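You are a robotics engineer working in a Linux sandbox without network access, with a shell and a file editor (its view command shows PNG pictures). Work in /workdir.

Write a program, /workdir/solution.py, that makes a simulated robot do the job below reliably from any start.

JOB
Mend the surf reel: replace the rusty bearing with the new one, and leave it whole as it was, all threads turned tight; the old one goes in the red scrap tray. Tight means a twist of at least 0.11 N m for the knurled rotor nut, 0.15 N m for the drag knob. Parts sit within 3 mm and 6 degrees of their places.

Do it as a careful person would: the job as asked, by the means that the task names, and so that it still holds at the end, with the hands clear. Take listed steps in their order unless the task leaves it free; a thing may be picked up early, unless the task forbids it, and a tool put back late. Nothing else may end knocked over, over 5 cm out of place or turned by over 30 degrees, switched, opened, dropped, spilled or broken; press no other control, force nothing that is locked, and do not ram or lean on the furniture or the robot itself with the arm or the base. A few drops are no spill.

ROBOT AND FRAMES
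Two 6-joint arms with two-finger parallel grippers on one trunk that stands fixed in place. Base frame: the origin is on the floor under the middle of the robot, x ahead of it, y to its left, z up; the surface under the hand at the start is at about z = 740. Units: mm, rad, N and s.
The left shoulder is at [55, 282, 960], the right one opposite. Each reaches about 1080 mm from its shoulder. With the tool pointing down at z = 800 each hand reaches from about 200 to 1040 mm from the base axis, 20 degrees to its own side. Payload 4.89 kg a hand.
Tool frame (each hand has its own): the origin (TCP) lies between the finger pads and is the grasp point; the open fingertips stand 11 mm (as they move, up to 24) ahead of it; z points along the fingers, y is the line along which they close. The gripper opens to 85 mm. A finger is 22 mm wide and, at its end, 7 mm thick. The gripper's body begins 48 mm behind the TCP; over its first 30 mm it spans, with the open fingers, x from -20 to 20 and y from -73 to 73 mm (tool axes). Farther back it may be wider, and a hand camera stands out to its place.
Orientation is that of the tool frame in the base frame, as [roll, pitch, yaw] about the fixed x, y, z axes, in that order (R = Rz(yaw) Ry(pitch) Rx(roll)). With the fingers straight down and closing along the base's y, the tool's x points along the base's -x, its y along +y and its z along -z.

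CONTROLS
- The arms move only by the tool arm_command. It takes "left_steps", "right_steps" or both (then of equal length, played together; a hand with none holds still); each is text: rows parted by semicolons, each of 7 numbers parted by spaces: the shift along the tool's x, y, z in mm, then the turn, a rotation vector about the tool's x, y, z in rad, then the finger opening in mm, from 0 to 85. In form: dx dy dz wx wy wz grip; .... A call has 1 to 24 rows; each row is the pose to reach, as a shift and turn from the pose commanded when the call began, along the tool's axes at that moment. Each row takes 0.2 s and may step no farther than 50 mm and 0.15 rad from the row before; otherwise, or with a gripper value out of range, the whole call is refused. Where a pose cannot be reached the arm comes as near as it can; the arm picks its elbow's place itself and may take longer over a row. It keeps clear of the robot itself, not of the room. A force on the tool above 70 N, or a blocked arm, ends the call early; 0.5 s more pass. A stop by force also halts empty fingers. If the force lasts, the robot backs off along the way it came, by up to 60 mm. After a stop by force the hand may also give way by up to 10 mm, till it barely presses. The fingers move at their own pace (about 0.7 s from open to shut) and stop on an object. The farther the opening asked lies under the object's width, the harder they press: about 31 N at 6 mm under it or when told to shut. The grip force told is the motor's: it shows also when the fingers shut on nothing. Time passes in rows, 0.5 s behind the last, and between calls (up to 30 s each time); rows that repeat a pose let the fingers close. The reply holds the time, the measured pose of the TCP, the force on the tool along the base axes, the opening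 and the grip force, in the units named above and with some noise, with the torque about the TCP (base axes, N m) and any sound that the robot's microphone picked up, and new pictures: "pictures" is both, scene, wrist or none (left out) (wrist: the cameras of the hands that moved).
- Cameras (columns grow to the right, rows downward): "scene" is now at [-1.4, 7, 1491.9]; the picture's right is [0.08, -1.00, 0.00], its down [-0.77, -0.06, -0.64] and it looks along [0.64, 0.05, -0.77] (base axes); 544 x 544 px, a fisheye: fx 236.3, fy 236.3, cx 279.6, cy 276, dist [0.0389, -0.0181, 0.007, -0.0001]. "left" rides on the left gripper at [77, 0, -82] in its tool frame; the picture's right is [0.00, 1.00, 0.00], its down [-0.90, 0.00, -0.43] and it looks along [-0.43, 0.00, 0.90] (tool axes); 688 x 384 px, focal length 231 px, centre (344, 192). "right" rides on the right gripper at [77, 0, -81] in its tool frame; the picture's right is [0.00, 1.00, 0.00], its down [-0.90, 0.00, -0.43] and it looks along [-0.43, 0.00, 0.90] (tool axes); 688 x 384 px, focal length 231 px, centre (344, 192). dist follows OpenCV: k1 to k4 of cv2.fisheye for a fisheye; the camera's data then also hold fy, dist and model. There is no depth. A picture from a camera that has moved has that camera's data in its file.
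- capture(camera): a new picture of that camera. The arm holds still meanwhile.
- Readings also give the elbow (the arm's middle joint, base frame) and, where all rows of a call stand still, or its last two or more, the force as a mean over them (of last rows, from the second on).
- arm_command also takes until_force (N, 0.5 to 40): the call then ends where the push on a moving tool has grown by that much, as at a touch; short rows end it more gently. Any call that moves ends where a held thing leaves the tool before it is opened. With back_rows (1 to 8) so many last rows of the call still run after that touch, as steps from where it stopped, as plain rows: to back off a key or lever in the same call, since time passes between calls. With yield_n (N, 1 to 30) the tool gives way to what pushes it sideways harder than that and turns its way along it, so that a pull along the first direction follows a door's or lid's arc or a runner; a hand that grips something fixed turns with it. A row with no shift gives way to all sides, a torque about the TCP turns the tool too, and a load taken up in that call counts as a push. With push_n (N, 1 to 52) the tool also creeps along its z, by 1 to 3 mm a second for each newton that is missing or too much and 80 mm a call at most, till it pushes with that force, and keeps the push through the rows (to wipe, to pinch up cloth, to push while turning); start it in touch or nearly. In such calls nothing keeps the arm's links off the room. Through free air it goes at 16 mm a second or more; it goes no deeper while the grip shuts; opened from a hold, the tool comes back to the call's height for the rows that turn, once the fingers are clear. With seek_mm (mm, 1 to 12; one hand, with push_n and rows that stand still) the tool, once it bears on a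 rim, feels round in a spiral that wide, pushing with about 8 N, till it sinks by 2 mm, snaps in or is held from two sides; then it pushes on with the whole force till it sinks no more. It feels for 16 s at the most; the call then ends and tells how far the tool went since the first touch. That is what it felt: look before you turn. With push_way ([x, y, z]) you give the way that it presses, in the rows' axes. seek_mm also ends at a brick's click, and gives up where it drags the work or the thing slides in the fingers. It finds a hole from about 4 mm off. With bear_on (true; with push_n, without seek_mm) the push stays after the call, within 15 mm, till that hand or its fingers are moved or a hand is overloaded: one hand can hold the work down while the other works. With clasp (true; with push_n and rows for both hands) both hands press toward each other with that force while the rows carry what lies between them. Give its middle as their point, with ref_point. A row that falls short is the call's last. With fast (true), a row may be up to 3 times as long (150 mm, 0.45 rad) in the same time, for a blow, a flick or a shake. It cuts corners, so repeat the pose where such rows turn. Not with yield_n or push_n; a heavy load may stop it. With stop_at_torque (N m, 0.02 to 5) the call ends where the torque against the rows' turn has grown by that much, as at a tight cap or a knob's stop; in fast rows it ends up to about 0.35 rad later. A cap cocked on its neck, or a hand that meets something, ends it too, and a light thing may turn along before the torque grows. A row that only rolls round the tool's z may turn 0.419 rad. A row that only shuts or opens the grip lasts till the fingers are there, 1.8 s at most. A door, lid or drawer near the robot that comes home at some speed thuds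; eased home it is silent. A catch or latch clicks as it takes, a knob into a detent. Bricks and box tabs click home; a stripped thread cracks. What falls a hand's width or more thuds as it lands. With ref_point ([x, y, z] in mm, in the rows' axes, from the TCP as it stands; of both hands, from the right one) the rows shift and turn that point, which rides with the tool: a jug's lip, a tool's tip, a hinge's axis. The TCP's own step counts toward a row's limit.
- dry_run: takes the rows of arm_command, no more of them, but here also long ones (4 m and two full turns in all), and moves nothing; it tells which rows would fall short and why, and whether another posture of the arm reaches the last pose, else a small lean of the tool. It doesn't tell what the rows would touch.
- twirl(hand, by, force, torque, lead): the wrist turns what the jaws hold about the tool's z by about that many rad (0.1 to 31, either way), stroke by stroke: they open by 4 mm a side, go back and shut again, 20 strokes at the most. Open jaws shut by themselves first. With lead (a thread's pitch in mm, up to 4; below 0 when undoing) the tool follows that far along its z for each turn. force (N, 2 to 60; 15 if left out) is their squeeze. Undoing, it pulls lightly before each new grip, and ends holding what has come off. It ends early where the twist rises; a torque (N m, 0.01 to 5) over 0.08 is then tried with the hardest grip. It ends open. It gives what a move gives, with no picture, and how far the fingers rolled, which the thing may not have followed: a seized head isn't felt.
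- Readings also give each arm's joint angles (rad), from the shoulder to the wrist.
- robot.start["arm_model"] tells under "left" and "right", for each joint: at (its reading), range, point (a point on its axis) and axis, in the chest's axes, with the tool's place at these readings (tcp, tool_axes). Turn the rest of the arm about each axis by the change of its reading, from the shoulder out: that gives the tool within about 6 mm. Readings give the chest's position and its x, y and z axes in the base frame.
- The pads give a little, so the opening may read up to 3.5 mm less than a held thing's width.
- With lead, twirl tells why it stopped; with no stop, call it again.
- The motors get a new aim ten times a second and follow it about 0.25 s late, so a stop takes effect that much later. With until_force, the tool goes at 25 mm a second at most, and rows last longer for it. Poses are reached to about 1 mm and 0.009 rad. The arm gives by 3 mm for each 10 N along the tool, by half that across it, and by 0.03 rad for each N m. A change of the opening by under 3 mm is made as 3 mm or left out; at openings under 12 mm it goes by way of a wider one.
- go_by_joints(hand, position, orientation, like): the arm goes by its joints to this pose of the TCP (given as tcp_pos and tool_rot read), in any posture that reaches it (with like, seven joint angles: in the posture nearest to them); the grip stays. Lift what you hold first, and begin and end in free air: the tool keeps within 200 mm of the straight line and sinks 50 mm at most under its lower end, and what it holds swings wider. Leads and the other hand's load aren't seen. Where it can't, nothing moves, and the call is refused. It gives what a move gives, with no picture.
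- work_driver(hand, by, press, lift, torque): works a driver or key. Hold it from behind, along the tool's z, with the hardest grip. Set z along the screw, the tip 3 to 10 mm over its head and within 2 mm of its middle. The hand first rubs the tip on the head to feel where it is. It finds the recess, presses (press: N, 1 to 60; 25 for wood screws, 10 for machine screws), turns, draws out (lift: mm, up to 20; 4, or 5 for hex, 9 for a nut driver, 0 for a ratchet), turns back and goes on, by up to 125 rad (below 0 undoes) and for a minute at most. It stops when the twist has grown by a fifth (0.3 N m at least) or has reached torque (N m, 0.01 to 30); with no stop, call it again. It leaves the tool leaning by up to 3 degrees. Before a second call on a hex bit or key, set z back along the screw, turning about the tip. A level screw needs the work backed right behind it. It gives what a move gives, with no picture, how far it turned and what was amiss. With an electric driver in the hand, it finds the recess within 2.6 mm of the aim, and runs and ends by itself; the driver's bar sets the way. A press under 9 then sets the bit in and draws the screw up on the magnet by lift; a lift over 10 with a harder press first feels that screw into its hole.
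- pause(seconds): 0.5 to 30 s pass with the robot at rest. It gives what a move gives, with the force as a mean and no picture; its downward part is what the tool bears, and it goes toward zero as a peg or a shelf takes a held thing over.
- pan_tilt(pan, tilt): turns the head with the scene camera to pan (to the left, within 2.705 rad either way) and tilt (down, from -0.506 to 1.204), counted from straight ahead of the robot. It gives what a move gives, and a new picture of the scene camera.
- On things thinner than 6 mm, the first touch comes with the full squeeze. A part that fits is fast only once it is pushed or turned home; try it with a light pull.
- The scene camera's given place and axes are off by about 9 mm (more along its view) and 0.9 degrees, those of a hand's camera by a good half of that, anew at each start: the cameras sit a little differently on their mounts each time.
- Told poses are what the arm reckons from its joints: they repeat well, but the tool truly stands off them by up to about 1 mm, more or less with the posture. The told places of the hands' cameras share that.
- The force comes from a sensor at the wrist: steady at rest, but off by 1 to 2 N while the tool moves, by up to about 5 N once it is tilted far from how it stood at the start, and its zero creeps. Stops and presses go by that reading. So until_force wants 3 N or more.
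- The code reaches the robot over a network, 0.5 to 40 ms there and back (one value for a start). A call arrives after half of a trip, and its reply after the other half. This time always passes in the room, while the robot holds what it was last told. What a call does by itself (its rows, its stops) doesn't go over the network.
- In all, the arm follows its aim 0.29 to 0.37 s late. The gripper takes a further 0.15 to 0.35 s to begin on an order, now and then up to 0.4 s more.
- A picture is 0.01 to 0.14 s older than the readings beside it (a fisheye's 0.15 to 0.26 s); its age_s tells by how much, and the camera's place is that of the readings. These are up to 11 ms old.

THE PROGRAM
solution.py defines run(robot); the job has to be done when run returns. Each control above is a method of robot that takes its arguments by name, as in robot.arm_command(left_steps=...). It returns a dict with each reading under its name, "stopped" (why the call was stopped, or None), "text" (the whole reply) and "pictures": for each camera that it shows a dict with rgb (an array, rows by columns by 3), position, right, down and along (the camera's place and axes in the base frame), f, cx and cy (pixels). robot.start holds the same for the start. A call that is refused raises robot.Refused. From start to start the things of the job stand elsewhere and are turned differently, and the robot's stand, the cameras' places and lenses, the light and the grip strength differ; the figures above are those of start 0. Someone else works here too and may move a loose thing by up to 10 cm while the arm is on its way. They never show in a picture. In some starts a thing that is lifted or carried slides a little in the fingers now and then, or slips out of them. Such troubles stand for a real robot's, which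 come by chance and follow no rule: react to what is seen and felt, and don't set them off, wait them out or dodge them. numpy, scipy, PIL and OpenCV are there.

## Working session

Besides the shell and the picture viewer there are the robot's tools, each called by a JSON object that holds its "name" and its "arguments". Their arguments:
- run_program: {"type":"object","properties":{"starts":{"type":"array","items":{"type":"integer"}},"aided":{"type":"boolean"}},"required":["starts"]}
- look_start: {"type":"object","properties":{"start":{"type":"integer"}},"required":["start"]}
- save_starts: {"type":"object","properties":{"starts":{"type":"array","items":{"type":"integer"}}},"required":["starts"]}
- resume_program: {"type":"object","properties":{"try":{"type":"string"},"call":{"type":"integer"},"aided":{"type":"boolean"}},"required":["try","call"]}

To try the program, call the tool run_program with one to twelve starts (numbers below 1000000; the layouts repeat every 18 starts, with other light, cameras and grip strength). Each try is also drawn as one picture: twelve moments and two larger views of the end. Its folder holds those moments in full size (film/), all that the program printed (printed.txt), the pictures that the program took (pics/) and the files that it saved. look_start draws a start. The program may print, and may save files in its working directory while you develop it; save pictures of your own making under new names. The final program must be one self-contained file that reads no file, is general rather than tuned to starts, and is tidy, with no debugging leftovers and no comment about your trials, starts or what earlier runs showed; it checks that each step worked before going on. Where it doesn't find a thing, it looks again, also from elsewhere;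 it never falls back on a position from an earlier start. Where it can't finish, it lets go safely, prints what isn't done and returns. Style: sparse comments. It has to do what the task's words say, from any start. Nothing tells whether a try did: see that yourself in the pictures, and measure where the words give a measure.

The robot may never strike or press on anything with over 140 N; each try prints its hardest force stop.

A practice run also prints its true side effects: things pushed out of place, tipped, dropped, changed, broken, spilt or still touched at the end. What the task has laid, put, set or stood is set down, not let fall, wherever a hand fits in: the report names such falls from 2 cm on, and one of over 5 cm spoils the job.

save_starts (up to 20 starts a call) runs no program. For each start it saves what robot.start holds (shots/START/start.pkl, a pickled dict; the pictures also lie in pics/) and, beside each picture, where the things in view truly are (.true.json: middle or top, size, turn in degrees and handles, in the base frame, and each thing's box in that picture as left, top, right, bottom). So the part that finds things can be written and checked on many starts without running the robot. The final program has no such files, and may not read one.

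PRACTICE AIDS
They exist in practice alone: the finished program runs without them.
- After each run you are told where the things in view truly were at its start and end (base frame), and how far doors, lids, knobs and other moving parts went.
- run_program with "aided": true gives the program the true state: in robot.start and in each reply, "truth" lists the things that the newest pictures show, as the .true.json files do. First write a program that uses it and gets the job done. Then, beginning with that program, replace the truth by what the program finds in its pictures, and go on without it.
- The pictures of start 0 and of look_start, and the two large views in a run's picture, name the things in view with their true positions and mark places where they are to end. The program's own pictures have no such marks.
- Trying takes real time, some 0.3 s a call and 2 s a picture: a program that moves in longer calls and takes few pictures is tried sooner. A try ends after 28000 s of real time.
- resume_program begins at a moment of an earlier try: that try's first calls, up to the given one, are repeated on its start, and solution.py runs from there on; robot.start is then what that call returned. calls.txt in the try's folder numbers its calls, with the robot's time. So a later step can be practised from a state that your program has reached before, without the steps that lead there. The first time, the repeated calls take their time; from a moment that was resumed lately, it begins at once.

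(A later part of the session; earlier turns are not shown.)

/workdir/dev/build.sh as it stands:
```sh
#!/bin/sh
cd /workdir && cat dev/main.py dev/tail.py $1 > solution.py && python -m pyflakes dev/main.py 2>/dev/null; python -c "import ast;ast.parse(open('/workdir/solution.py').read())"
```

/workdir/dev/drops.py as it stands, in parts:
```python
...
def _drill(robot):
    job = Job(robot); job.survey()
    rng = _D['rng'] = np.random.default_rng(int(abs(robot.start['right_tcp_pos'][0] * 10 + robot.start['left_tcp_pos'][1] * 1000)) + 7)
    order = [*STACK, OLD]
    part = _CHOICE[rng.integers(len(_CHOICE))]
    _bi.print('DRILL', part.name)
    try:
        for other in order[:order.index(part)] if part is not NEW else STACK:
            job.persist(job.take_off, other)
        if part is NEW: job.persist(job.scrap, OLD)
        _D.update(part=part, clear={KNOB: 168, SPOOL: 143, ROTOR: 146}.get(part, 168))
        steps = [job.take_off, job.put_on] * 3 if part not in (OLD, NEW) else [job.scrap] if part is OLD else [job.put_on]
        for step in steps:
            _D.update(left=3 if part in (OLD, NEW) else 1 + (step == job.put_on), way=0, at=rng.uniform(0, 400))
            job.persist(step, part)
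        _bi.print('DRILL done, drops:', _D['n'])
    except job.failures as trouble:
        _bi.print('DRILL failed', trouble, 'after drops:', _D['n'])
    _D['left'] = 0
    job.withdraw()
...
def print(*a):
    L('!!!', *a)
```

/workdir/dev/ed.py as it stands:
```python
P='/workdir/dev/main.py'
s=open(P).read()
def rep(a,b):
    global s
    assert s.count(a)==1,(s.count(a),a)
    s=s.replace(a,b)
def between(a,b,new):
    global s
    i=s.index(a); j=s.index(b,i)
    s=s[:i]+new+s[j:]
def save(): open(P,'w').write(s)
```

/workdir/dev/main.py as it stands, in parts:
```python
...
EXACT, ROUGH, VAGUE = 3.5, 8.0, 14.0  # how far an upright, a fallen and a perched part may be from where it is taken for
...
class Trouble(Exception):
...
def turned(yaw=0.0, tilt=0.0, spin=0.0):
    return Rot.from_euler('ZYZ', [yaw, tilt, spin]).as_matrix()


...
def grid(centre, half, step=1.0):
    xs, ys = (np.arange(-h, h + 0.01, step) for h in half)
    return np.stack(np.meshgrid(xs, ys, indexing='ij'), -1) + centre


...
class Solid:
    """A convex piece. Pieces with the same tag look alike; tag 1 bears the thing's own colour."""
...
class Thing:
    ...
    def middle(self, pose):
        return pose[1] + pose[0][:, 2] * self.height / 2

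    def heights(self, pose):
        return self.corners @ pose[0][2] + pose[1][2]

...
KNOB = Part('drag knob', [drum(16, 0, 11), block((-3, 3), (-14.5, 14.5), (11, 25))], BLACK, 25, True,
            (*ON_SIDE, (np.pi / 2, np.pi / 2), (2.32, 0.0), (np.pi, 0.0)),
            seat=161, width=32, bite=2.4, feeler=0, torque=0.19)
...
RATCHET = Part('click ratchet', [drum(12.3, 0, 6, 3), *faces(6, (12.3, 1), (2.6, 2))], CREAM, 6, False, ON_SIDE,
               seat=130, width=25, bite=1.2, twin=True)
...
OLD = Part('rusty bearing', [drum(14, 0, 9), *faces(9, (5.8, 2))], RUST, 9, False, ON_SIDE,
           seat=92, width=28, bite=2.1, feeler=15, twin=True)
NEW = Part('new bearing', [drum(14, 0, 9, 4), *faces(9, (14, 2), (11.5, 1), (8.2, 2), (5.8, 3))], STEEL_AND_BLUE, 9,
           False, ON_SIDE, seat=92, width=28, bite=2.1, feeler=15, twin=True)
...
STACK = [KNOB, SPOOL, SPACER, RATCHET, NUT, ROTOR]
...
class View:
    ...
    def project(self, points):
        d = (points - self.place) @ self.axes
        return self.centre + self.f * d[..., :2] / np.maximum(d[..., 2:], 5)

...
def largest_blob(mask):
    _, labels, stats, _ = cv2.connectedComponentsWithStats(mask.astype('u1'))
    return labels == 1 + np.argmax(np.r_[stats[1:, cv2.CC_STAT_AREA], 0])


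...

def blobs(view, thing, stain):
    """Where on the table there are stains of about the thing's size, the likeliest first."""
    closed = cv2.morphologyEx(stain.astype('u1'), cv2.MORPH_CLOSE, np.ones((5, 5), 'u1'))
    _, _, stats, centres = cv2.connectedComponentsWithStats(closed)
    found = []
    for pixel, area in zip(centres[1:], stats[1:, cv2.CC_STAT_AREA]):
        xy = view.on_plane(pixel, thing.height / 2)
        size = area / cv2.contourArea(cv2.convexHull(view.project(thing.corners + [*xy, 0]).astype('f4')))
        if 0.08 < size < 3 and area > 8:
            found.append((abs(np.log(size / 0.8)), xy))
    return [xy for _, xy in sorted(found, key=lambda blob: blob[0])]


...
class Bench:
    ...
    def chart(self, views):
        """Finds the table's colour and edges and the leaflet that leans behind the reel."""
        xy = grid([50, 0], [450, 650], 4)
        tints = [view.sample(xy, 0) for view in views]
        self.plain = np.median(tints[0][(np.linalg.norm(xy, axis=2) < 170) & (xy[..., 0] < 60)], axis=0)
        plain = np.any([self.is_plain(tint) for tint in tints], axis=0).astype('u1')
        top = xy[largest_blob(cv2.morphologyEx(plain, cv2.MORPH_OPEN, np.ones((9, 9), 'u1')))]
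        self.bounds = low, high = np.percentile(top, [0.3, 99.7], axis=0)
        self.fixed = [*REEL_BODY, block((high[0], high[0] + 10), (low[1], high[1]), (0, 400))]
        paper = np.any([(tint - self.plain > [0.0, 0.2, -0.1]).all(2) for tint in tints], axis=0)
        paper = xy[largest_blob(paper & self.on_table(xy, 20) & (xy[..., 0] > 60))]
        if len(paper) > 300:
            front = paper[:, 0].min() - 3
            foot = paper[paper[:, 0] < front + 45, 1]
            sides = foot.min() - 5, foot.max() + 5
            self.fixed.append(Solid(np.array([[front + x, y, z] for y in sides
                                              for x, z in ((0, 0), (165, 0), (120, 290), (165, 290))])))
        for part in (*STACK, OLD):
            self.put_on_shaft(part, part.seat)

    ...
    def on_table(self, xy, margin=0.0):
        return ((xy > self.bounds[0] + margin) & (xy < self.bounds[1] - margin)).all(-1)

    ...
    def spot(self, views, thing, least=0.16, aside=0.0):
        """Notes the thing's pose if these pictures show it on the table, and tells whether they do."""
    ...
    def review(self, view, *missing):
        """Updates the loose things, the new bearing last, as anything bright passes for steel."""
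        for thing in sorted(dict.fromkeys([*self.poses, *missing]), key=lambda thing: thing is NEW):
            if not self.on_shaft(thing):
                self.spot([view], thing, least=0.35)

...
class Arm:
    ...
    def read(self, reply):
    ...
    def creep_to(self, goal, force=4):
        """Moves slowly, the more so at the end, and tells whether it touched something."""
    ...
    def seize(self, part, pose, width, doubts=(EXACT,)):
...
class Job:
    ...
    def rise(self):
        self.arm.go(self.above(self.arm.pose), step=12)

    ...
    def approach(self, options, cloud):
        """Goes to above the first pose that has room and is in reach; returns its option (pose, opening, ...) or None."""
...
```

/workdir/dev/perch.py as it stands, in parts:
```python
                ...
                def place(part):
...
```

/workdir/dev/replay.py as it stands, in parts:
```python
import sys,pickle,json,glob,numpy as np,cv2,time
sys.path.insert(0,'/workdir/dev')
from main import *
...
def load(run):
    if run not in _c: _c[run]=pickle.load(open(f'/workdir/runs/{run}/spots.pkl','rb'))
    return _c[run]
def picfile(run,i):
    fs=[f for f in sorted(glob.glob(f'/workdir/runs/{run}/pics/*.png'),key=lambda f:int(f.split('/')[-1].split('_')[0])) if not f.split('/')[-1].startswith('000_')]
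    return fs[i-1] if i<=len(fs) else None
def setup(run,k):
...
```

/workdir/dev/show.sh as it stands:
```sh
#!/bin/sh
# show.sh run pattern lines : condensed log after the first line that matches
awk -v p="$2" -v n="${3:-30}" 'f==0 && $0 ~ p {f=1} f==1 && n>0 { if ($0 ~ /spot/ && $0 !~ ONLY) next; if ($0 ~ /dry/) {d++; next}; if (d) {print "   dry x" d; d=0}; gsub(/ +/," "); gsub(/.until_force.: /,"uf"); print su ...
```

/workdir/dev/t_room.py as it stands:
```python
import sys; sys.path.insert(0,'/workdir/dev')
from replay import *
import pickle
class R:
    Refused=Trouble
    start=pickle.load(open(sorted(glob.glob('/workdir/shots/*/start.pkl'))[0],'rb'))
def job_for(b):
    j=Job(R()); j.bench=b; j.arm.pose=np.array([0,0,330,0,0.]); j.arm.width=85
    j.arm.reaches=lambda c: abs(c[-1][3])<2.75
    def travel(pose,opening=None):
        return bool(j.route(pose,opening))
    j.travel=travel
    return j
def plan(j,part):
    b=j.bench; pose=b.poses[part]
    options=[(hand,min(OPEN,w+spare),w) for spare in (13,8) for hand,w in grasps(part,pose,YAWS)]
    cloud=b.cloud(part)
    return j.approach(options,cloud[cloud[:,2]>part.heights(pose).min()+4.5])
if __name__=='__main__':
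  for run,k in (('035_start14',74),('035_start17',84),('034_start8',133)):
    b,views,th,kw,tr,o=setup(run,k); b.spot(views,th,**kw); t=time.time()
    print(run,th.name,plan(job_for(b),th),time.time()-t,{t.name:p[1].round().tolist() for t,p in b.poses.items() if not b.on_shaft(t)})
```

View /tmp/m.png

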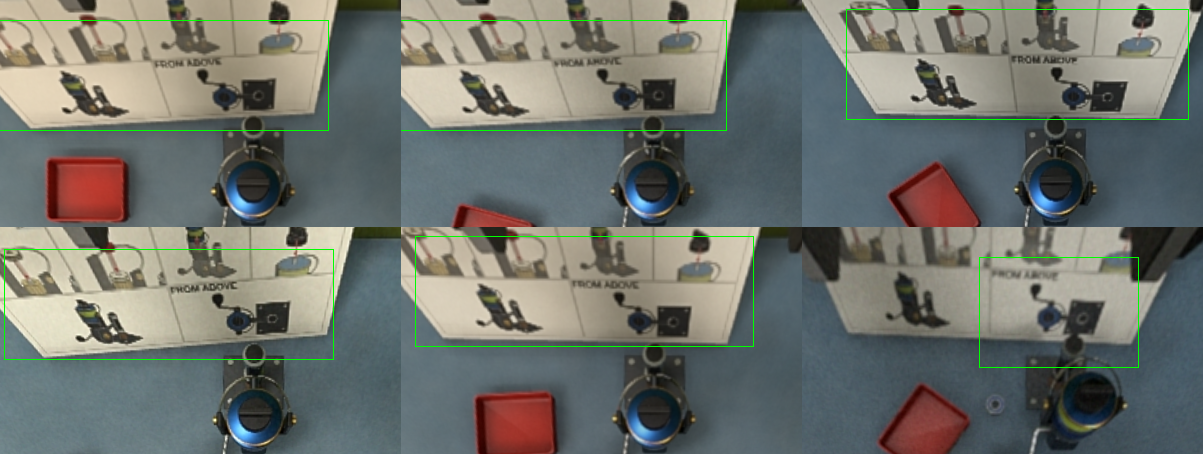

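```bash
cd /workdir && cat > /tmp/e.py <<'EOF'
import sys; sys.path.insert(0,'/workdir/dev')
import ed
ed.between('''        paper = xy[largest_blob(paper &''', '''        for part in (*STACK, OLD):
            self.put_on_shaft''', '''        paper = largest_blob(paper & self.on_table(xy, 20) & (xy[..., 0] > 60))
        if paper.sum() > 300:
            self.fixed.append(leaflet(xy[paper.argmax(0), np.arange(paper.shape[1])][paper.any(0)]))
''')
ed.rep('''def blobs(view, thing, stain):''', '''def leaflet(edge):
    """The wedge that leans back from the longest straight stretch of the paper's front edge."""
    def stretch(front, slope):
        return edge[np.abs(edge[:, 0] - front - slope * edge[:, 1]) < 4, 1]

    front, slope = max(product(np.arange(60, 300, 2), np.arange(-0.2, 0.2, 0.01)), key=lambda q: len(stretch(*q)))
    ends = np.percentile(stretch(front, slope), [0, 100]) + [-3, 3]
    return Solid(np.array([[front + slope * y + x, y, z] for y in ends
                           for x, z in ((-4, 0), (165, 0), (120, 290), (165, 290))]))


def blobs(view, thing, stain):''')
ed.save()
EOF
python /tmp/e.py; cat > /tmp/t.py <<'EOF'
import sys,re; sys.path.insert(0,'/workdir/dev')
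from replay import *
ims=[]
def views3(run):
    idx,name,origin,mount,*_=load(run)[0][0]
    out=[]
    for i in (1,2,3):
        f=picfile(run,i); j=json.load(open(f[:-4]+'.json'))
        shot={**j,'rgb':np.array(Image.open(f).convert('RGB')),'hand':[]}
        v=View(shot,origin,mount); v.rgb=shot['rgb']; out.append(v)
    return out,origin
if __name__=='__main__':
  for run in sorted(glob.glob('/workdir/runs/03[0678]_*')):
    run=run.split('/')[-1]
    try: views,o=views3(run)
    except Exception as e: continue
    b=Bench(); b.chart(views); c=b.fixed[-1].corners
    tr=[t for f in glob.glob(f'/workdir/shots/{int(run.split("start")[1])}/pics/000_*.true.json') for t in json.load(open(f)) if t['name']=='leaflet']
    s=''
    if tr:
        t=tr[0]; a=np.radians(t['yaw']+90); foot=np.array(t['centre'][:2])-72.5*np.array([np.cos(a),np.sin(a)])-o[:2]
        s='err %s yawerr %.1f'%(((c[0]+c[4])[:2]/2-foot).round(),np.degrees(np.arctan2(-(c[4]-c[0])[0],(c[4]-c[0])[1])-a))
    print(run,'width %.0f'%np.linalg.norm(c[4]-c[0]),s,end=' | ')
    if run in('038_start0','038_start14','038_start12','036_start203','036_start207','030_start105'):
        v=views[0]; xy=grid([150,80],[170,300],1.5); px=v.project(np.dstack([xy,np.zeros(xy.shape[:2])])).astype('f4')
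        im=cv2.remap(v.rgb,px,None,cv2.INTER_LINEAR).copy()
        cv2.polylines(im,[np.array([((y+220)/1.5,(x+20)/1.5) for x,y,_ in c[[0,1,5,4]]],'i4')],True,(0,255,0)); ims.append(im[::-1,::-1])
  cv2.imwrite('/tmp/m.png',np.vstack([np.hstack(ims[:3]),np.hstack(ims[3:6])])[...,::-1])
EOF
cp /tmp/t.py dev/t_leaf.py; python /tmp/t.py
```

```text
030_start101 width 434  | 030_start102 width 439  | 030_start103 width 438  | 030_start104 width 442  | 030_start105 width 438  | 030_start106 width 442  | 030_start107 width 426  | 030_start108 width 443  | 030_start109 width 439  | 030_start110 width 439  | 030_start111 width 442  | 030_start112 width 442  | 036_start201 width 438  | 036_start202 width 438  | 036_start203 width 438  | 036_start204 width 442  | 036_start205 width 434  | 036_start206 width 438  | 036_start207 width 442  | 036_start208 width 442  | 036_start209 width 438  | 036_start210 width 435  | 036_start211 width 438  | 036_start212 width 438  | Traceback (most recent call last):
  File "/tmp/t.py", line 18, in <module>
    tr=[t for f in glob.glob(f'/workdir/shots/{int(run.split("start")[1])}/pics/000_*.true.json') for t in json.load(open(f)) if t['name']=='leaflet']
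                                                                                                                                 ~^^^^^^^^
TypeError: string indices must be integers, not 'str'
```

View /tmp/m.png

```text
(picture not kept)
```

```bash
cd /workdir && python - <<'EOF'
s=open('/workdir/dev/t_leaf.py').read()
s=s.replace("for t in json.load(open(f)) if t['name']=='leaflet']","for j in [json.load(open(f))] for t in (j if isinstance(j,list) else j.get('things',[])) if t['name']=='leaflet']").replace("03[0678]_*","03[078]_*").replace("'036_start203','036_start207'","'038_start2','038_start13'")
open('/workdir/dev/t_leaf.py','w').write(s)
EOF
python dev/t_leaf.py | sed 's/030_start1[0-9]* width [0-9]*  | //g'
```

```text
037_start1 width 439  | 037_start10 width 442  | 037_start11 width 438  | 037_start12 width 439  | 037_start14 width 434  | 037_start2 width 439  | 037_start4 width 438  | 037_start5 width 442  | 037_start7 width 434  | 037_start8 width 434  | 038_start0 width 443 err [1. 5.] yawerr -0.1 | 038_start1 width 439  | 038_start10 width 442  | 038_start12 width 439  | 038_start13 width 438 err [-1.  3.] yawerr -0.1 | 038_start14 width 438  | 038_start2 width 439  | 038_start3 width 438  | 038_start5 width 438  | 038_start6 width 442  | 038_start8 width 438  | 038_start9 width 442 err [-0.  0.] yawerr 0.1 | 
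```

View /tmp/m.png

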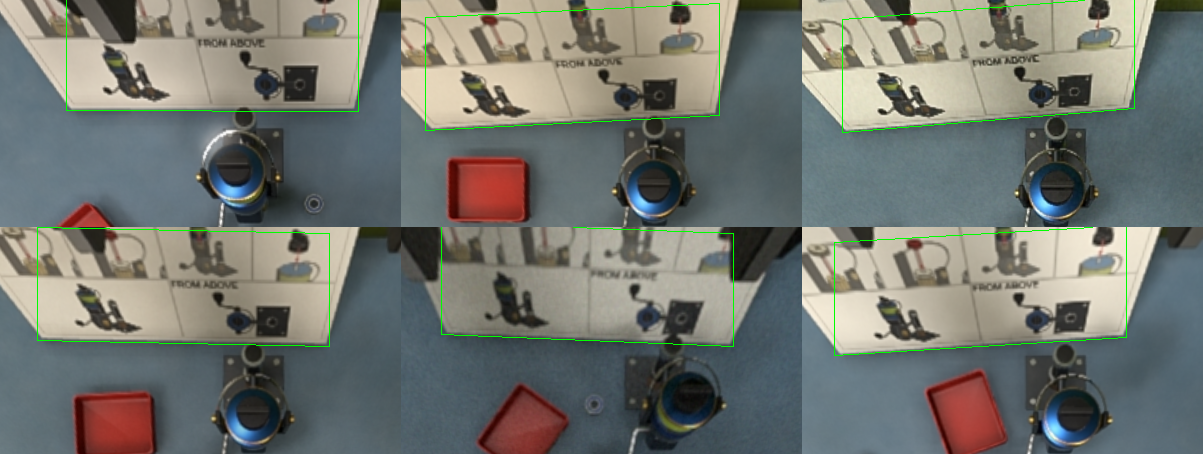

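```bash
cd /workdir && sh dev/show.sh 038_start12 'spot 38 ' 34 'spot.*\] rotor ' | cut -c1-200; echo; sh dev/show.sh 038_start0 'spot 11 ' 12 'spot.*\] rotor ' | cut -c1-140; grep -h "above 70\|blocked\|thud" runs/038*/log.txt | cut -c1-200 | grep -v "thud" | head
```

```text
 spot 38 pic [25, 26, 27] rotor True ([ 72. 211.86] yaw -49 tilt 90 m0.48 s0.85) TRUE [ 88.16 196.79] yaw 44.0 tilt 90 foot [-10. 77.]
 = True
 TRUE [ 88.16 196.79] yaw 44.0 tilt 90 foot [-10. 77.]
 > pick rotor
 #331 t619 n22 g85 [ 70.86 178.19 168.82] j-1.19 F [0.1, 1.2, 0.5] T-0.03 w 85.1 
 #332 t620 n6 g85 [ 75.66 155.09 168.72] j-1.87 F [0.0, 1.4, 0.0] T0.02 w 85.1 
 #333 t622 n2 g22 [ 75.66 155.19 168.72] j-1.87 F [0.41, 1.32, 0.07] T0.01 w 22.4 
 #334 t624 n3 g22 [ 75.56 155.19 110.92] j-1.87 F [0.4, 1.4, 0.3] T0.02 w 22.4 
 #335 t628 n18 g22 {uf7} [ 69.16 163.29 57.12] j-1.86 F [0.5, 1.2, 0.6] T0.02 w 22.4 
 #336 t629 n2 g0 [ 69.06 163.29 56.92] j-1.86 F [0.51, 1.18, 0.58] T0.02 w 5.9 
 #337 t632 n9 g0 [ 80.06 151.19 142.32] j-1.88 F [0.3, 1.5, -0.4] T0.01 w 5.9 
 TRUE [100.16 182.79] yaw 41.0 tilt 84 foot [ 88. 165.]
 > bring
   dry x13
 #352 t636 n2 g0 [ 79.86 150.89 150.62] j-1.88 F [0.5, 1.1, -0.9] T0.05 w 5.9 
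 #353 t638 n6 g0 [-18.44 256.59 150.22] j-1.69 F [0.8, 1.3, -0.7] T0.02 w 5.9 
 #354 t640 n11 g0 [-20.34 254.69 149.62] j-0.68 F [0.4, 0.0, -1.4] T-0.06 w 5.9 
 #355 t641 n2 g0 [-20.14 254.99 149.92] j-0.69 F [0.1, 0.2, -1.3] T-0.03 w 5.9 
 #356 t642 n2 g0 [-19.84 253.99 149.62] j-0.68 F [0.1, 0.2, -0.9] T0.01 w 5.9 
 #357 t643 n2 g0 [-19.84 253.99 149.62] j-0.68 F [0.0, 0.0, -1.0] T0.03 w 5.9 
 #358 t644 n2 g0 [-20.74 253.79 149.32] j-0.68 F [0.1, 0.1, -1.2] T-0.01 w 5.9 
 !!! rotor: the hand did not get through
 > recover rotor
 #359 t645 n2 g0 [-22.24 254.39 150.52] j-0.68 F [-0.1, -0.1, -1.2] T0.03 w 5.9 
 #360 t646 n2 g0 [-22.24 254.39 150.52] j-0.68 F [0.0, -0.2, -1.0] T0.01 w 5.9 
 spot 44 pic [28] rotor nut False ([ 43.97 -270.35] yaw 0 tilt 0 m0.66 s0.52) ([-52.22 298. ] yaw 0 tilt 0 m0.21 s0.30) TRUE [ 46.16 -269.21] yaw 11.0 tilt 0 foot [ 0. 15
 > bring
   dry x13
 #376 t652 n4 g0 [-52.24 232.29 151.12] j-0.95 F [0.5, 0.1, -0.8] T-0.06 w 5.9 
 #377 t653 n2 g0 [-52.44 232.09 149.82] j-0.95 F [-0.2, -0.1, -0.9] T0.01 w 5.9 
 = [ 7.97 130.09 65.3 2.1 -0.95]
 > set_down
 #378 t658 n22 g0 {uf4} [-11.34 162.99 92.92] j-1.09 F [-0.4, -0.6, -0.7] T0.08 w 5.9 
 #379 t661 n19 g0 {uf4} [ 11.66 124.49 62.22] j-1.17 F [0.0, -0.5, 0.5] T0.05 w 5.9 TOUCH 
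 #380 t663 n2 g18 [ 10.56 125.19 61.22] j-1.17 F [0.21, -0.51, 0.07] T-0.02 w 17.9 
 #381 t665 n8 g18 [-21.34 180.79 107.22] j-1.04 F [-0.3, -0.8, -0.6] T0.06 w 17.9 

 spot 11 pic [15, 16, 17] rotor True ([ 36.31 -86.93] yaw 87 tilt 114 m0.39 s0.81) TRUE [ 34.96 -62.94] yaw 177.0 tilt 116 foot [-22. 73.]
 = True
 TRUE [ 34.96 -62.94] yaw 177.0 tilt 116 foot [-22. 73.]
 > pick rotor
 #230 t448 n11 g85 [ -0.94 -108.14 170.72] j1.55 F [1.4, -0.3, -0.1] T0.13 w 85.2 
 #231 t450 n2 g20 [ -0.84 -108.14 170.62] j1.55 F [1.17, -0.33, 0.1] T0.12 w 20.1 
 #232 t452 n3 g20 [ -1.64 -108.24 111.52] j1.55 F [0.0, -0.7, 0.8] T0.06 w 20.1 
 #233 t455 n22 g20 {uf7} [ -0.34 -81.24 62.92] j1.61 F [0.8, -0.6, 0.8] T0.10 w 20.1 TOUCH 
 !!! rotor: the fingers did not get round it
 > recover rotor
 #234 t457 n6 g20 [ -2.04 -108.64 112.32] j1.55 F [1.2, -0.5, 0.8] T0.11 w 20.1 
 #236 t459 n8 g20 [ -1.44 -107.94 330.32] j1.54 F [0.8, -0.5, -0.2] T0.07 w 20.1 awk: warning: escape sequence `\]' treated as plain `]'
awk: warning: escape sequence `\]' treated as plain `]'
```

```bash
cd /workdir && cat > /tmp/e.py <<'EOF'
import sys; sys.path.insert(0,'/workdir/dev')
import ed
ed.rep('''        """Updates the loose things, the new bearing last, as anything bright passes for steel."""
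        for thing in sorted(dict.fromkeys([*self.poses, *missing]), key=lambda thing: thing is NEW):
''','''        """Updates the loose things, large ones first and the new bearing last, as anything bright passes for steel."""
        for thing in sorted(dict.fromkeys([*self.poses, *missing]), key=lambda thing: (thing is NEW, -thing.radius)):
''')
ed.rep('''        self.barred, self.fallen, self.perched, self.searches = [], set(), None, 0
''','''        self.barred, self.fallen, self.perched = [], set(), None
        self.searches, self.missed = 0, []  # searches of the reel and failed grasps since the last good grip
''')
ed.rep('''                self.perched, bench.poses[part] = part, (turned(), foot)
''','''                self.perched, bench.poses[part] = part, (turned(), foot - [0, 0, 4])
''')
ed.between('''        cloud = bench.cloud(part)
        found = self.approach(options, cloud[''','''        del bench.poses[part]
        self.rise()

    def bring''','''        options.sort(key=lambda option: any(apart(option[0], hand) < 15 for hand in self.missed))
        cloud = bench.cloud(part)
        found = self.approach(options, cloud[cloud[:, 2] > part.heights(pose).min() + 4.5])
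        if not found:
            raise Trouble('there is no room for the hand')
        hand, _, width = found
        self.missed.append(hand)
        if arm.creep_to(hand, force=7) and arm.place[2] > hand[2] + doubt - 1.5:
            raise Trouble('the fingers did not get round it')
        arm.seize(part, pose, width, (doubt, VAGUE) if part in self.fallen else (doubt,))
        self.perched, self.searches, self.missed = None, 0, []
''')
ed.rep('''        self.searches = 0

    def regrip''','''        self.searches, self.missed = 0, []

    def regrip''')
ed.rep('''def ramp(angle''','''def apart(a, b):
    return np.linalg.norm((a - b) * [1, 1, 1, 30, 30])


def ramp(angle''')
ed.save()
EOF
python /tmp/e.py; cat > /tmp/t.py <<'EOF'
import sys; sys.path.insert(0,'/workdir/dev')
from t_room import *
from t_leaf import views3
for run,ks in (('038_start2',[37,46,55,64,73,82]),('038_start13',[56,65,74,83,84]),('038_start0',[46,55,64,73,74]),('037_start14',[])):
    nb=Bench(); nb.chart(views3(run)[0])
    for k in ks:
        b,views,th,kw,tr,o=setup(run,k); b.fixed=nb.fixed
        if run=='038_start0': b.poses.pop(KNOB)
        r=b.spot(views,th,**kw)
        f=r and plan(job_for(b),th)
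        print(run,k,len(views),r,[(th.middle(p).round().tolist(),round(np.degrees(np.arccos(p[0][2,2]))),round(m,2),round(s,2)) for p,m,s in b.fits if m>.05],f and (f[0].round(1),round(f[2])))
b,views,th,kw,tr,o=setup('037_start14',2); b.review(views[0],RATCHET); print({t.name:p[1].round().tolist() for t,p in b.poses.items()})
b,views,th,kw,tr,o=setup('037_start14',2); b.review(views[0]); print({t.name:p[1].round().tolist() for t,p in b.poses.items()})
EOF
python /tmp/t.py
```

```text
038_start2 37 1 False [([132.0, -77.0, 27.0], 96, np.float64(0.19), np.float64(0.53))] False
038_start2 46 1 False [([104.0, -71.0, 46.0], 99, np.float64(0.2), np.float64(0.64))] False
038_start2 55 1 True [([134.0, -74.0, 28.0], 100, np.float64(0.28), np.float64(0.58))] (array([ 102.5, -111.9,   29.4,    0.1,    0.4]), 9)
038_start2 64 1 True [([133.0, -80.0, 27.0], 95, np.float64(0.29), np.float64(0.64))] (array([  95.5, -116.7,   42. ,    0. ,    0.4]), 7)
038_start2 73 1 False [] False
038_start2 82 1 False [] False
038_start13 56 1 True [([169.0, -141.0, 29.0], 117, np.float64(0.53), np.float64(0.85))] (array([ 174.4, -185.8,   34.7,    2.6,    0. ]), 7)
038_start13 65 1 True [([168.0, -140.0, 31.0], 118, np.float64(0.69), np.float64(0.62))] (array([ 173.3, -185.1,   36.9,    2.6,    0. ]), 7)
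038_start13 74 1 True [([179.0, -148.0, 12.0], 0, np.float64(0.78), np.float64(0.8))] (array([ 160.4, -179.6,   61.5,    2.6,    0. ]), 7)
038_start13 83 1 True [([167.0, -142.0, 34.0], 120, np.float64(0.51), np.float64(0.86))] (array([ 172.3, -187. ,   40.5,    2.6,    0. ]), 7)
038_start13 84 3 True [([168.0, -142.0, 29.0], 115, np.float64(0.35), np.float64(0.65))] (array([ 174.1, -187.4,   36.9,    2.6,    0. ]), 7)
038_start0 46 1 True [([29.0, -136.0, 58.0], 141, np.float64(0.29), np.float64(1.0))] (array([  29.5, -129.5,   70.8,   -2.3,    0.4]), 60)
038_start0 55 1 True [([25.0, -131.0, 50.0], 103, np.float64(0.4), np.float64(0.92))] (array([ 38.9, -87.2,  95. ,  -2.1,   0.4]), 14)
038_start0 64 1 False [([36.0, -144.0, 28.0], 73, np.float64(0.17), np.float64(0.92))] False
038_start0 73 1 True [([41.0, -147.0, 59.0], 120, np.float64(0.28), np.float64(1.0)), ([41.0, -129.0, 40.0], 91, np.float64(0.35), np.float64(0.97))] (array([  39.1, -168.1,   93.5,    1.7,    0.4]), 14)
038_start0 74 3 True [([40.0, -135.0, 12.0], 0, np.float64(0.24), np.float64(0.95))] (array([  40.2, -134.8,   55.9,    0. ,    0. ]), 78)
{'rotor nut': [0.0, 0.0, 114.0], 'rotor': [0.0, 0.0, 89.0], 'rusty bearing': [0.0, 0.0, 92.0], 'scrap tray': [10.0, 196.0, 0.0], 'new bearing': [51.0, 91.0, 0.0], 'drag knob': [48.0, -119.0, 0.0], 'spool': [-13.0, -194.0, 0.0], 'spacer': [-29.0, -104.0, 0.0], 'click ratchet': [107.0, -194.0, 0.0]}
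{'rotor nut': [0.0, 0.0, 114.0], 'rotor': [0.0, 0.0, 89.0], 'rusty bearing': [0.0, 0.0, 92.0], 'scrap tray': [10.0, 196.0, 0.0], 'new bearing': [51.0, 91.0, 0.0], 'drag knob': [48.0, -119.0, 0.0], 'spool': [-13.0, -194.0, 0.0], 'spacer': [-29.0, -104.0, 0.0]}
```

```bash
cd /workdir && cp dev/main.py dev/main_039.py && sed -i 's/^_CHOICE = .*/_CHOICE = KNOB, SPOOL, SPACER, RATCHET, NUT, ROTOR, ROTOR, NEW, OLD/; s/1000)) + 7)/1000)) + 11)/' dev/drops.py && sh dev/build.sh dev/drops.py
```

```text
(no output)
```

{"name": "run_program", "arguments": {"starts": [1,2,3,4,5,7,9,11,14,15,16,17], "aided": true}}

```text
start 1: the program ran to its end; ended at 1025 s after 587 calls; force stops 0; side effects: sr spool on the floor; picture: runs/039_start1/film.png
truly, at the start (base frame, mm): new bearing middle [516.0, -63.0, 744.0], turned -121.0 degrees; rotor middle [600.0, -100.0, 866.0], turned -90.0 degrees; reel spool middle [592.0, -100.0, 879.0], turned -90.0 degrees; drag knob middle [592.0, -100.0, 913.0], turned -90.0 degrees; red scrap tray top [546.0, 137.0, 744.0], turned 74.0 degrees; scrap tray middle [546.0, 137.0, 752.0], turned 74.0 degrees
truly, at the end (base frame, mm): 
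DRILL spool
DRILL failed gave up on the spool after drops: 2

start 2: the program ran to its end; ended at 1051 s after 628 calls; force stops 0; side effects: none; picture: runs/039_start2/film.png
truly, at the start (base frame, mm): new bearing middle [554.0, 133.0, 744.0], turned 131.0 degrees; rotor middle [600.0, -150.0, 866.0], turned -90.0 degrees; reel spool middle [592.0, -150.0, 879.0], turned -90.0 degrees; drag knob middle [592.0, -150.0, 913.0], turned -90.0 degrees; red scrap tray top [625.0, -20.0, 744.0], turned 20.0 degrees
truly, at the end (base frame, mm): new bearing middle [554.0, 133.0, 744.0], turned 131.0 degrees; rotor middle [600.0, -150.0, 866.0], turned -90.0 degrees; click ratchet middle [592.0, -150.0, 873.0], turned 21.0 degrees; spool spacer middle [697.0, -316.0, 743.0], turned -89.0 degrees; reel spool middle [577.0, -345.0, 762.0], turned -89.0 degrees; knurled rotor nut middle [592.0, -150.0, 862.0], turned -90.0 degrees; drag knob middle [636.0, -271.0, 752.0], turned 24.0 degrees; red scrap tray top [625.0, -20.0, 744.0], turned 20.0 degrees; leaflet middle [806.0, -35.0, 883.0], turned -86.0 degrees; scrap tray middle [625.0, -20.0, 752.0], turned 20.0 degrees
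DRILL click ratchet
DRILL done, drops: 9

start 3: the program ran to its end; ended at 1899 s after 828 calls; force stops 0; side effects: none; picture: runs/039_start3/film.png
truly, at the start (base frame, mm): new bearing middle [698.0, 196.0, 744.0], turned -127.0 degrees; rotor middle [700.0, -100.0, 866.0], turned -90.0 degrees; reel spool middle [692.0, -100.0, 879.0], turned -90.0 degrees; drag knob middle [692.0, -100.0, 913.0], turned -90.0 degrees; red scrap tray top [687.0, 86.0, 744.0], turned 150.0 degrees; locking peg middle [505.0, 508.0, 750.0], turned 0.0 degrees; locking peg middle [605.0, 508.0, 750.0], turned 0.0 degrees; scrap tray middle [687.0, 86.0, 752.0], turned 150.0 degrees; wing nut middle [420.0, 508.0, 750.0], turned 0.0 degrees
truly, at the end (base frame, mm): new bearing middle [689.0, 61.0, 758.0], turned -162.0 degrees; rotor middle [850.0, -354.0, 777.0], turned -90.0 degrees; click ratchet middle [662.0, -203.0, 743.0], turned -129.0 degrees; spool spacer middle [797.0, -264.0, 743.0], turned -88.0 degrees; reel spool middle [676.0, -294.0, 762.0], turned -89.0 degrees; knurled rotor nut middle [739.0, -369.0, 747.0], turned 14.0 degrees; drag knob middle [737.0, -218.0, 752.0], turned 20.0 degrees; rusty bearing middle [687.0, 87.0, 748.0], turned -66.0 degrees; red scrap tray top [687.0, 86.0, 744.0], turned 150.0 degrees; scrap tray middle [687.0, 86.0, 752.0], turned 150.0 degrees; leaflet middle [916.0, 5.0, 883.0], turned -90.0 degrees; locking peg middle [605.0, 508.0, 750.0], turned 0.0 degrees; locking peg middle [505.0, 508.0, 750.0], turned 0.0 degrees
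DRILL new bearing
DRILL failed gave up on the new bearing after drops: 1

start 4: the program ran to its end; ended at 1266 s after 640 calls; force stops 0; side effects: none; picture: runs/039_start4/film.png
truly, at the start (base frame, mm): new bearing middle [648.0, -294.0, 744.0], turned -57.0 degrees; rotor middle [650.0, -200.0, 866.0], turned -90.0 degrees; reel spool middle [642.0, -200.0, 879.0], turned -90.0 degrees; drag knob middle [642.0, -200.0, 913.0], turned -90.0 degrees; red scrap tray top [670.0, -44.0, 744.0], turned -31.0 degrees
truly, at the end (base frame, mm): new bearing middle [648.0, -294.0, 744.0], turned -57.0 degrees; rotor middle [650.0, -200.0, 866.0], turned -90.0 degrees; click ratchet middle [686.0, -425.0, 743.0], turned -89.0 degrees; spool spacer middle [612.0, -365.0, 743.0], turned -89.0 degrees; reel spool middle [792.0, -410.0, 762.0], turned -89.0 degrees; drag knob middle [700.0, -350.0, 752.0], turned 28.0 degrees; red scrap tray top [670.0, -44.0, 744.0], turned -31.0 degrees; scrap tray middle [670.0, -44.0, 752.0], turned -31.0 degrees; leaflet middle [866.0, -113.0, 883.0], turned -92.0 degrees; locking peg middle [555.0, 408.0, 750.0], turned 0.0 degrees; locking peg middle [455.0, 408.0, 750.0], turned 0.0 degrees
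DRILL rotor nut
DRILL failed gave up on the rotor nut after drops: 2

start 5: the program ran to its end; ended at 1335 s after 671 calls; force stops 0; side effects: none; picture: runs/039_start5/film.png
truly, at the start (base frame, mm): new bearing middle [503.0, 33.0, 744.0], turned -65.0 degrees; rotor middle [650.0, -100.0, 866.0], turned -90.0 degrees; reel spool middle [642.0, -100.0, 879.0], turned -90.0 degrees; drag knob middle [642.0, -100.0, 913.0], turned -90.0 degrees; red scrap tray top [688.0, 44.0, 744.0], turned 120.0 degrees; scrap tray middle [688.0, 44.0, 752.0], turned 120.0 degrees
truly, at the end (base frame, mm): new bearing middle [503.0, 33.0, 744.0], turned -65.0 degrees; rotor middle [650.0, -100.0, 866.0], turned -90.0 degrees; click ratchet middle [612.0, -204.0, 743.0], turned -140.0 degrees; spool spacer middle [747.0, -263.0, 743.0], turned -88.0 degrees; reel spool middle [627.0, -294.0, 762.0], turned -89.0 degrees; knurled rotor nut middle [672.0, -139.0, 747.0], turned 150.0 degrees; drag knob middle [689.0, -220.0, 752.0], turned 20.0 degrees; red scrap tray top [688.0, 44.0, 744.0], turned 120.0 degrees; leaflet middle [870.0, -9.0, 883.0], turned -91.0 degrees; scrap tray middle [688.0, 44.0, 752.0], turned 120.0 degrees
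DRILL rotor nut
DRILL failed gave up on the rotor nut after drops: 6

start 7: the program ran to its end; ended at 724 s after 341 calls; force stops 0; side effects: none; picture: runs/039_start7/film.png
truly, at the start (base frame, mm): new bearing middle [519.0, 97.0, 744.0], turned 99.0 degrees; rotor middle [600.0, -100.0, 866.0], turned -90.0 degrees; reel spool middle [592.0, -100.0, 879.0], turned -90.0 degrees; drag knob middle [592.0, -100.0, 913.0], turned -90.0 degrees; red scrap tray top [640.0, 41.0, 744.0], turned 93.0 degrees
truly, at the end (base frame, mm): new bearing middle [519.0, 97.0, 744.0], turned 99.0 degrees; rotor middle [600.0, -100.0, 866.0], turned -90.0 degrees; click ratchet middle [592.0, -100.0, 873.0], turned -89.0 degrees; spool spacer middle [736.0, -119.0, 749.0], turned -78.0 degrees; reel spool middle [577.0, -295.0, 762.0], turned -90.0 degrees; knurled rotor nut middle [592.0, -100.0, 862.0], turned -90.0 degrees; drag knob middle [639.0, -220.0, 752.0], turned 16.0 degrees; red scrap tray top [640.0, 41.0, 744.0], turned 93.0 degrees; leaflet middle [821.0, 6.0, 883.0], turned -88.0 degrees; scrap tray middle [640.0, 41.0, 752.0], turned 93.0 degrees
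DRILL spacer
DRILL failed gave up on the spacer after drops: 2

start 9: the program ran to its end; ended at 1155 s after 691 calls; force stops 0; side effects: none; picture: runs/039_start9/film.png
truly, at the start (base frame, mm): new bearing middle [538.0, 54.0, 744.0], turned 146.0 degrees; rotor middle [600.0, -50.0, 866.0], turned -90.0 degrees; reel spool middle [592.0, -50.0, 879.0], turned -90.0 degrees; drag knob middle [592.0, -50.0, 913.0], turned -90.0 degrees; red scrap tray top [622.0, 190.0, 744.0], turned -90.0 degrees; scrap tray middle [622.0, 190.0, 752.0], turned -90.0 degrees; leaflet middle [821.0, 29.0, 883.0], turned -89.0 degrees
truly, at the end (base frame, mm): new bearing middle [538.0, 54.0, 744.0], turned 146.0 degrees; rotor middle [600.0, -50.0, 866.0], turned -90.0 degrees; click ratchet middle [592.0, -50.0, 873.0], turned -85.0 degrees; spool spacer middle [592.0, -50.0, 879.0], turned -136.0 degrees; reel spool middle [578.0, -246.0, 762.0], turned -89.0 degrees; knurled rotor nut middle [592.0, -50.0, 862.0], turned -90.0 degrees; drag knob middle [636.0, -171.0, 752.0], turned 12.0 degrees; red scrap tray top [622.0, 190.0, 744.0], turned -90.0 degrees; leaflet middle [821.0, 29.0, 883.0], turned -89.0 degrees; scrap tray middle [622.0, 190.0, 752.0], turned -90.0 degrees
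DRILL spacer
DRILL done, drops: 9

start 11: the program ran to its end; ended at 1958 s after 1018 calls; force stops 0; side effects: none; picture: runs/039_start11/film.png
truly, at the start (base frame, mm): new bearing middle [734.0, -36.0, 744.0], turned 158.0 degrees; rotor middle [700.0, -200.0, 866.0], turned -90.0 degrees; reel spool middle [692.0, -200.0, 879.0], turned -90.0 degrees; drag knob middle [692.0, -200.0, 913.0], turned -90.0 degrees; red scrap tray top [616.0, -44.0, 744.0], turned 61.0 degrees
truly, at the end (base frame, mm): new bearing middle [734.0, -36.0, 744.0], turned 158.0 degrees; rotor middle [700.0, -200.0, 866.0], turned -90.0 degrees; click ratchet middle [662.0, -304.0, 743.0], turned -141.0 degrees; spool spacer middle [797.0, -363.0, 743.0], turned -88.0 degrees; reel spool middle [677.0, -394.0, 762.0], turned -89.0 degrees; knurled rotor nut middle [692.0, -200.0, 862.0], turned -52.0 degrees; drag knob middle [718.0, -242.0, 752.0], turned -62.0 degrees; red scrap tray top [616.0, -44.0, 744.0], turned 61.0 degrees; leaflet middle [919.0, -92.0, 883.0], turned -92.0 degrees; scrap tray middle [616.0, -44.0, 752.0], turned 61.0 degrees
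DRILL rotor nut
DRILL done, drops: 9

start 14: the program ran to its end; ended at 767 s after 396 calls; force stops 0; side effects: none; picture: runs/039_start14/film.png
truly, at the start (base frame, mm): new bearing middle [693.0, -109.0, 744.0], turned 87.0 degrees; rotor middle [650.0, -200.0, 866.0], turned -90.0 degrees; reel spool middle [642.0, -200.0, 879.0], turned -90.0 degrees; drag knob middle [642.0, -200.0, 913.0], turned -90.0 degrees; red scrap tray top [650.0, -7.0, 744.0], turned -36.0 degrees; scrap tray middle [650.0, -7.0, 752.0], turned -36.0 degrees
truly, at the end (base frame, mm): new bearing middle [642.0, -200.0, 836.0], turned 163.0 degrees; rotor middle [800.0, -454.0, 777.0], turned -90.0 degrees; click ratchet middle [612.0, -303.0, 743.0], turned -140.0 degrees; spool spacer middle [748.0, -364.0, 743.0], turned -89.0 degrees; reel spool middle [627.0, -394.0, 762.0], turned -90.0 degrees; knurled rotor nut middle [689.0, -469.0, 747.0], turned 28.0 degrees; drag knob middle [689.0, -319.0, 752.0], turned 28.0 degrees; rusty bearing middle [652.0, -6.0, 748.0], turned -72.0 degrees; red scrap tray top [651.0, -5.0, 744.0], turned -35.0 degrees; leaflet middle [865.0, -104.0, 883.0], turned -92.0 degrees; scrap tray middle [651.0, -5.0, 752.0], turned -35.0 degrees
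DRILL new bearing
DRILL done, drops: 3

start 15: the program ran to its end; ended at 2011 s after 2053 calls; force stops 0; side effects: none; picture: runs/039_start15/film.png
truly, at the start (base frame, mm): new bearing middle [654.0, -140.0, 744.0], turned 147.0 degrees; rotor middle [650.0, -50.0, 866.0], turned -90.0 degrees; reel spool middle [642.0, -50.0, 879.0], turned -90.0 degrees; drag knob middle [642.0, -50.0, 913.0], turned -90.0 degrees; red scrap tray top [584.0, 196.0, 744.0], turned -49.0 degrees; scrap tray middle [584.0, 196.0, 752.0], turned -49.0 degrees
truly, at the end (base frame, mm): new bearing middle [654.0, -140.0, 744.0], turned 147.0 degrees; rotor middle [618.0, 302.0, 785.0], turned 9.0 degrees; click ratchet middle [793.0, -275.0, 743.0], turned -89.0 degrees; spool spacer middle [718.0, -260.0, 743.0], turned -89.0 degrees; reel spool middle [613.0, -230.0, 762.0], turned -89.0 degrees; knurled rotor nut middle [658.0, -305.0, 747.0], turned 9.0 degrees; drag knob middle [718.0, -185.0, 752.0], turned 15.0 degrees; rusty bearing middle [642.0, -50.0, 837.0], turned -90.0 degrees; red scrap tray top [555.0, 232.0, 744.0], turned -66.0 degrees; scrap tray middle [555.0, 232.0, 752.0], turned -66.0 degrees; leaflet middle [869.0, 11.0, 883.0], turned -90.0 degrees; locking peg middle [555.0, 558.0, 750.0], turned 0.0 degrees; locking peg middle [455.0, 558.0, 750.0], turned 0.0 degrees
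DRILL rotor
DRILL failed gave up on the rotor after drops: 5

start 16: the program ran to its end; ended at 1373 s after 786 calls; force stops 0; side effects: none; picture: runs/039_start16/film.png
truly, at the start (base frame, mm): new bearing middle [502.0, -62.0, 744.0], turned -158.0 degrees; rotor middle [600.0, -100.0, 866.0], turned -90.0 degrees; reel spool middle [592.0, -100.0, 879.0], turned -90.0 degrees; drag knob middle [592.0, -100.0, 913.0], turned -90.0 degrees; red scrap tray top [509.0, 128.0, 744.0], turned 76.0 degrees; scrap tray middle [509.0, 128.0, 752.0], turned 76.0 degrees; leaflet middle [809.0, 30.0, 883.0], turned -90.0 degrees
truly, at the end (base frame, mm): new bearing middle [502.0, -62.0, 744.0], turned -158.0 degrees; rotor middle [600.0, -100.0, 866.0], turned -90.0 degrees; click ratchet middle [592.0, -100.0, 873.0], turned -89.0 degrees; reel spool middle [577.0, -295.0, 762.0], turned -89.0 degrees; knurled rotor nut middle [592.0, -100.0, 862.0], turned -90.0 degrees; drag knob middle [637.0, -221.0, 752.0], turned 18.0 degrees; red scrap tray top [509.0, 128.0, 744.0], turned 76.0 degrees; scrap tray middle [509.0, 128.0, 752.0], turned 76.0 degrees; leaflet middle [809.0, 30.0, 883.0], turned -90.0 degrees; locking peg middle [505.0, 508.0, 750.0], turned 0.0 degrees; locking peg middle [405.0, 508.0, 750.0], turned 0.0 degrees
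DRILL spacer
DRILL failed gave up on the spacer after drops: 5

start 17: the program ran to its end; ended at 1341 s after 693 calls; force stops 1, the hardest at 70 N; side effects: none; picture: runs/039_start17/film.png
truly, at the start (base frame, mm): new bearing middle [516.0, 41.0, 744.0], turned -46.0 degrees; rotor middle [600.0, -100.0, 866.0], turned -90.0 degrees; reel spool middle [592.0, -100.0, 879.0], turned -90.0 degrees; drag knob middle [592.0, -100.0, 913.0], turned -90.0 degrees; red scrap tray top [619.0, 73.0, 744.0], turned 12.0 degrees; leaflet middle [812.0, 76.0, 883.0], turned -91.0 degrees; scrap tray middle [619.0, 73.0, 752.0], turned 12.0 degrees; locking peg middle [505.0, 508.0, 750.0], turned 0.0 degrees
truly, at the end (base frame, mm): new bearing middle [516.0, 41.0, 744.0], turned -46.0 degrees; rotor middle [600.0, -100.0, 866.0], turned -90.0 degrees; click ratchet middle [620.0, -58.0, 743.0], turned 77.0 degrees; spool spacer middle [697.0, -265.0, 743.0], turned -89.0 degrees; reel spool middle [577.0, -295.0, 762.0], turned -89.0 degrees; knurled rotor nut middle [592.0, -100.0, 862.0], turned -90.0 degrees; drag knob middle [635.0, -221.0, 752.0], turned 16.0 degrees; red scrap tray top [619.0, 73.0, 744.0], turned 12.0 degrees; leaflet middle [812.0, 76.0, 883.0], turned -91.0 degrees; scrap tray middle [619.0, 73.0, 752.0], turned 12.0 degrees
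DRILL click ratchet
DRILL failed gave up on the click ratchet after drops: 8
```

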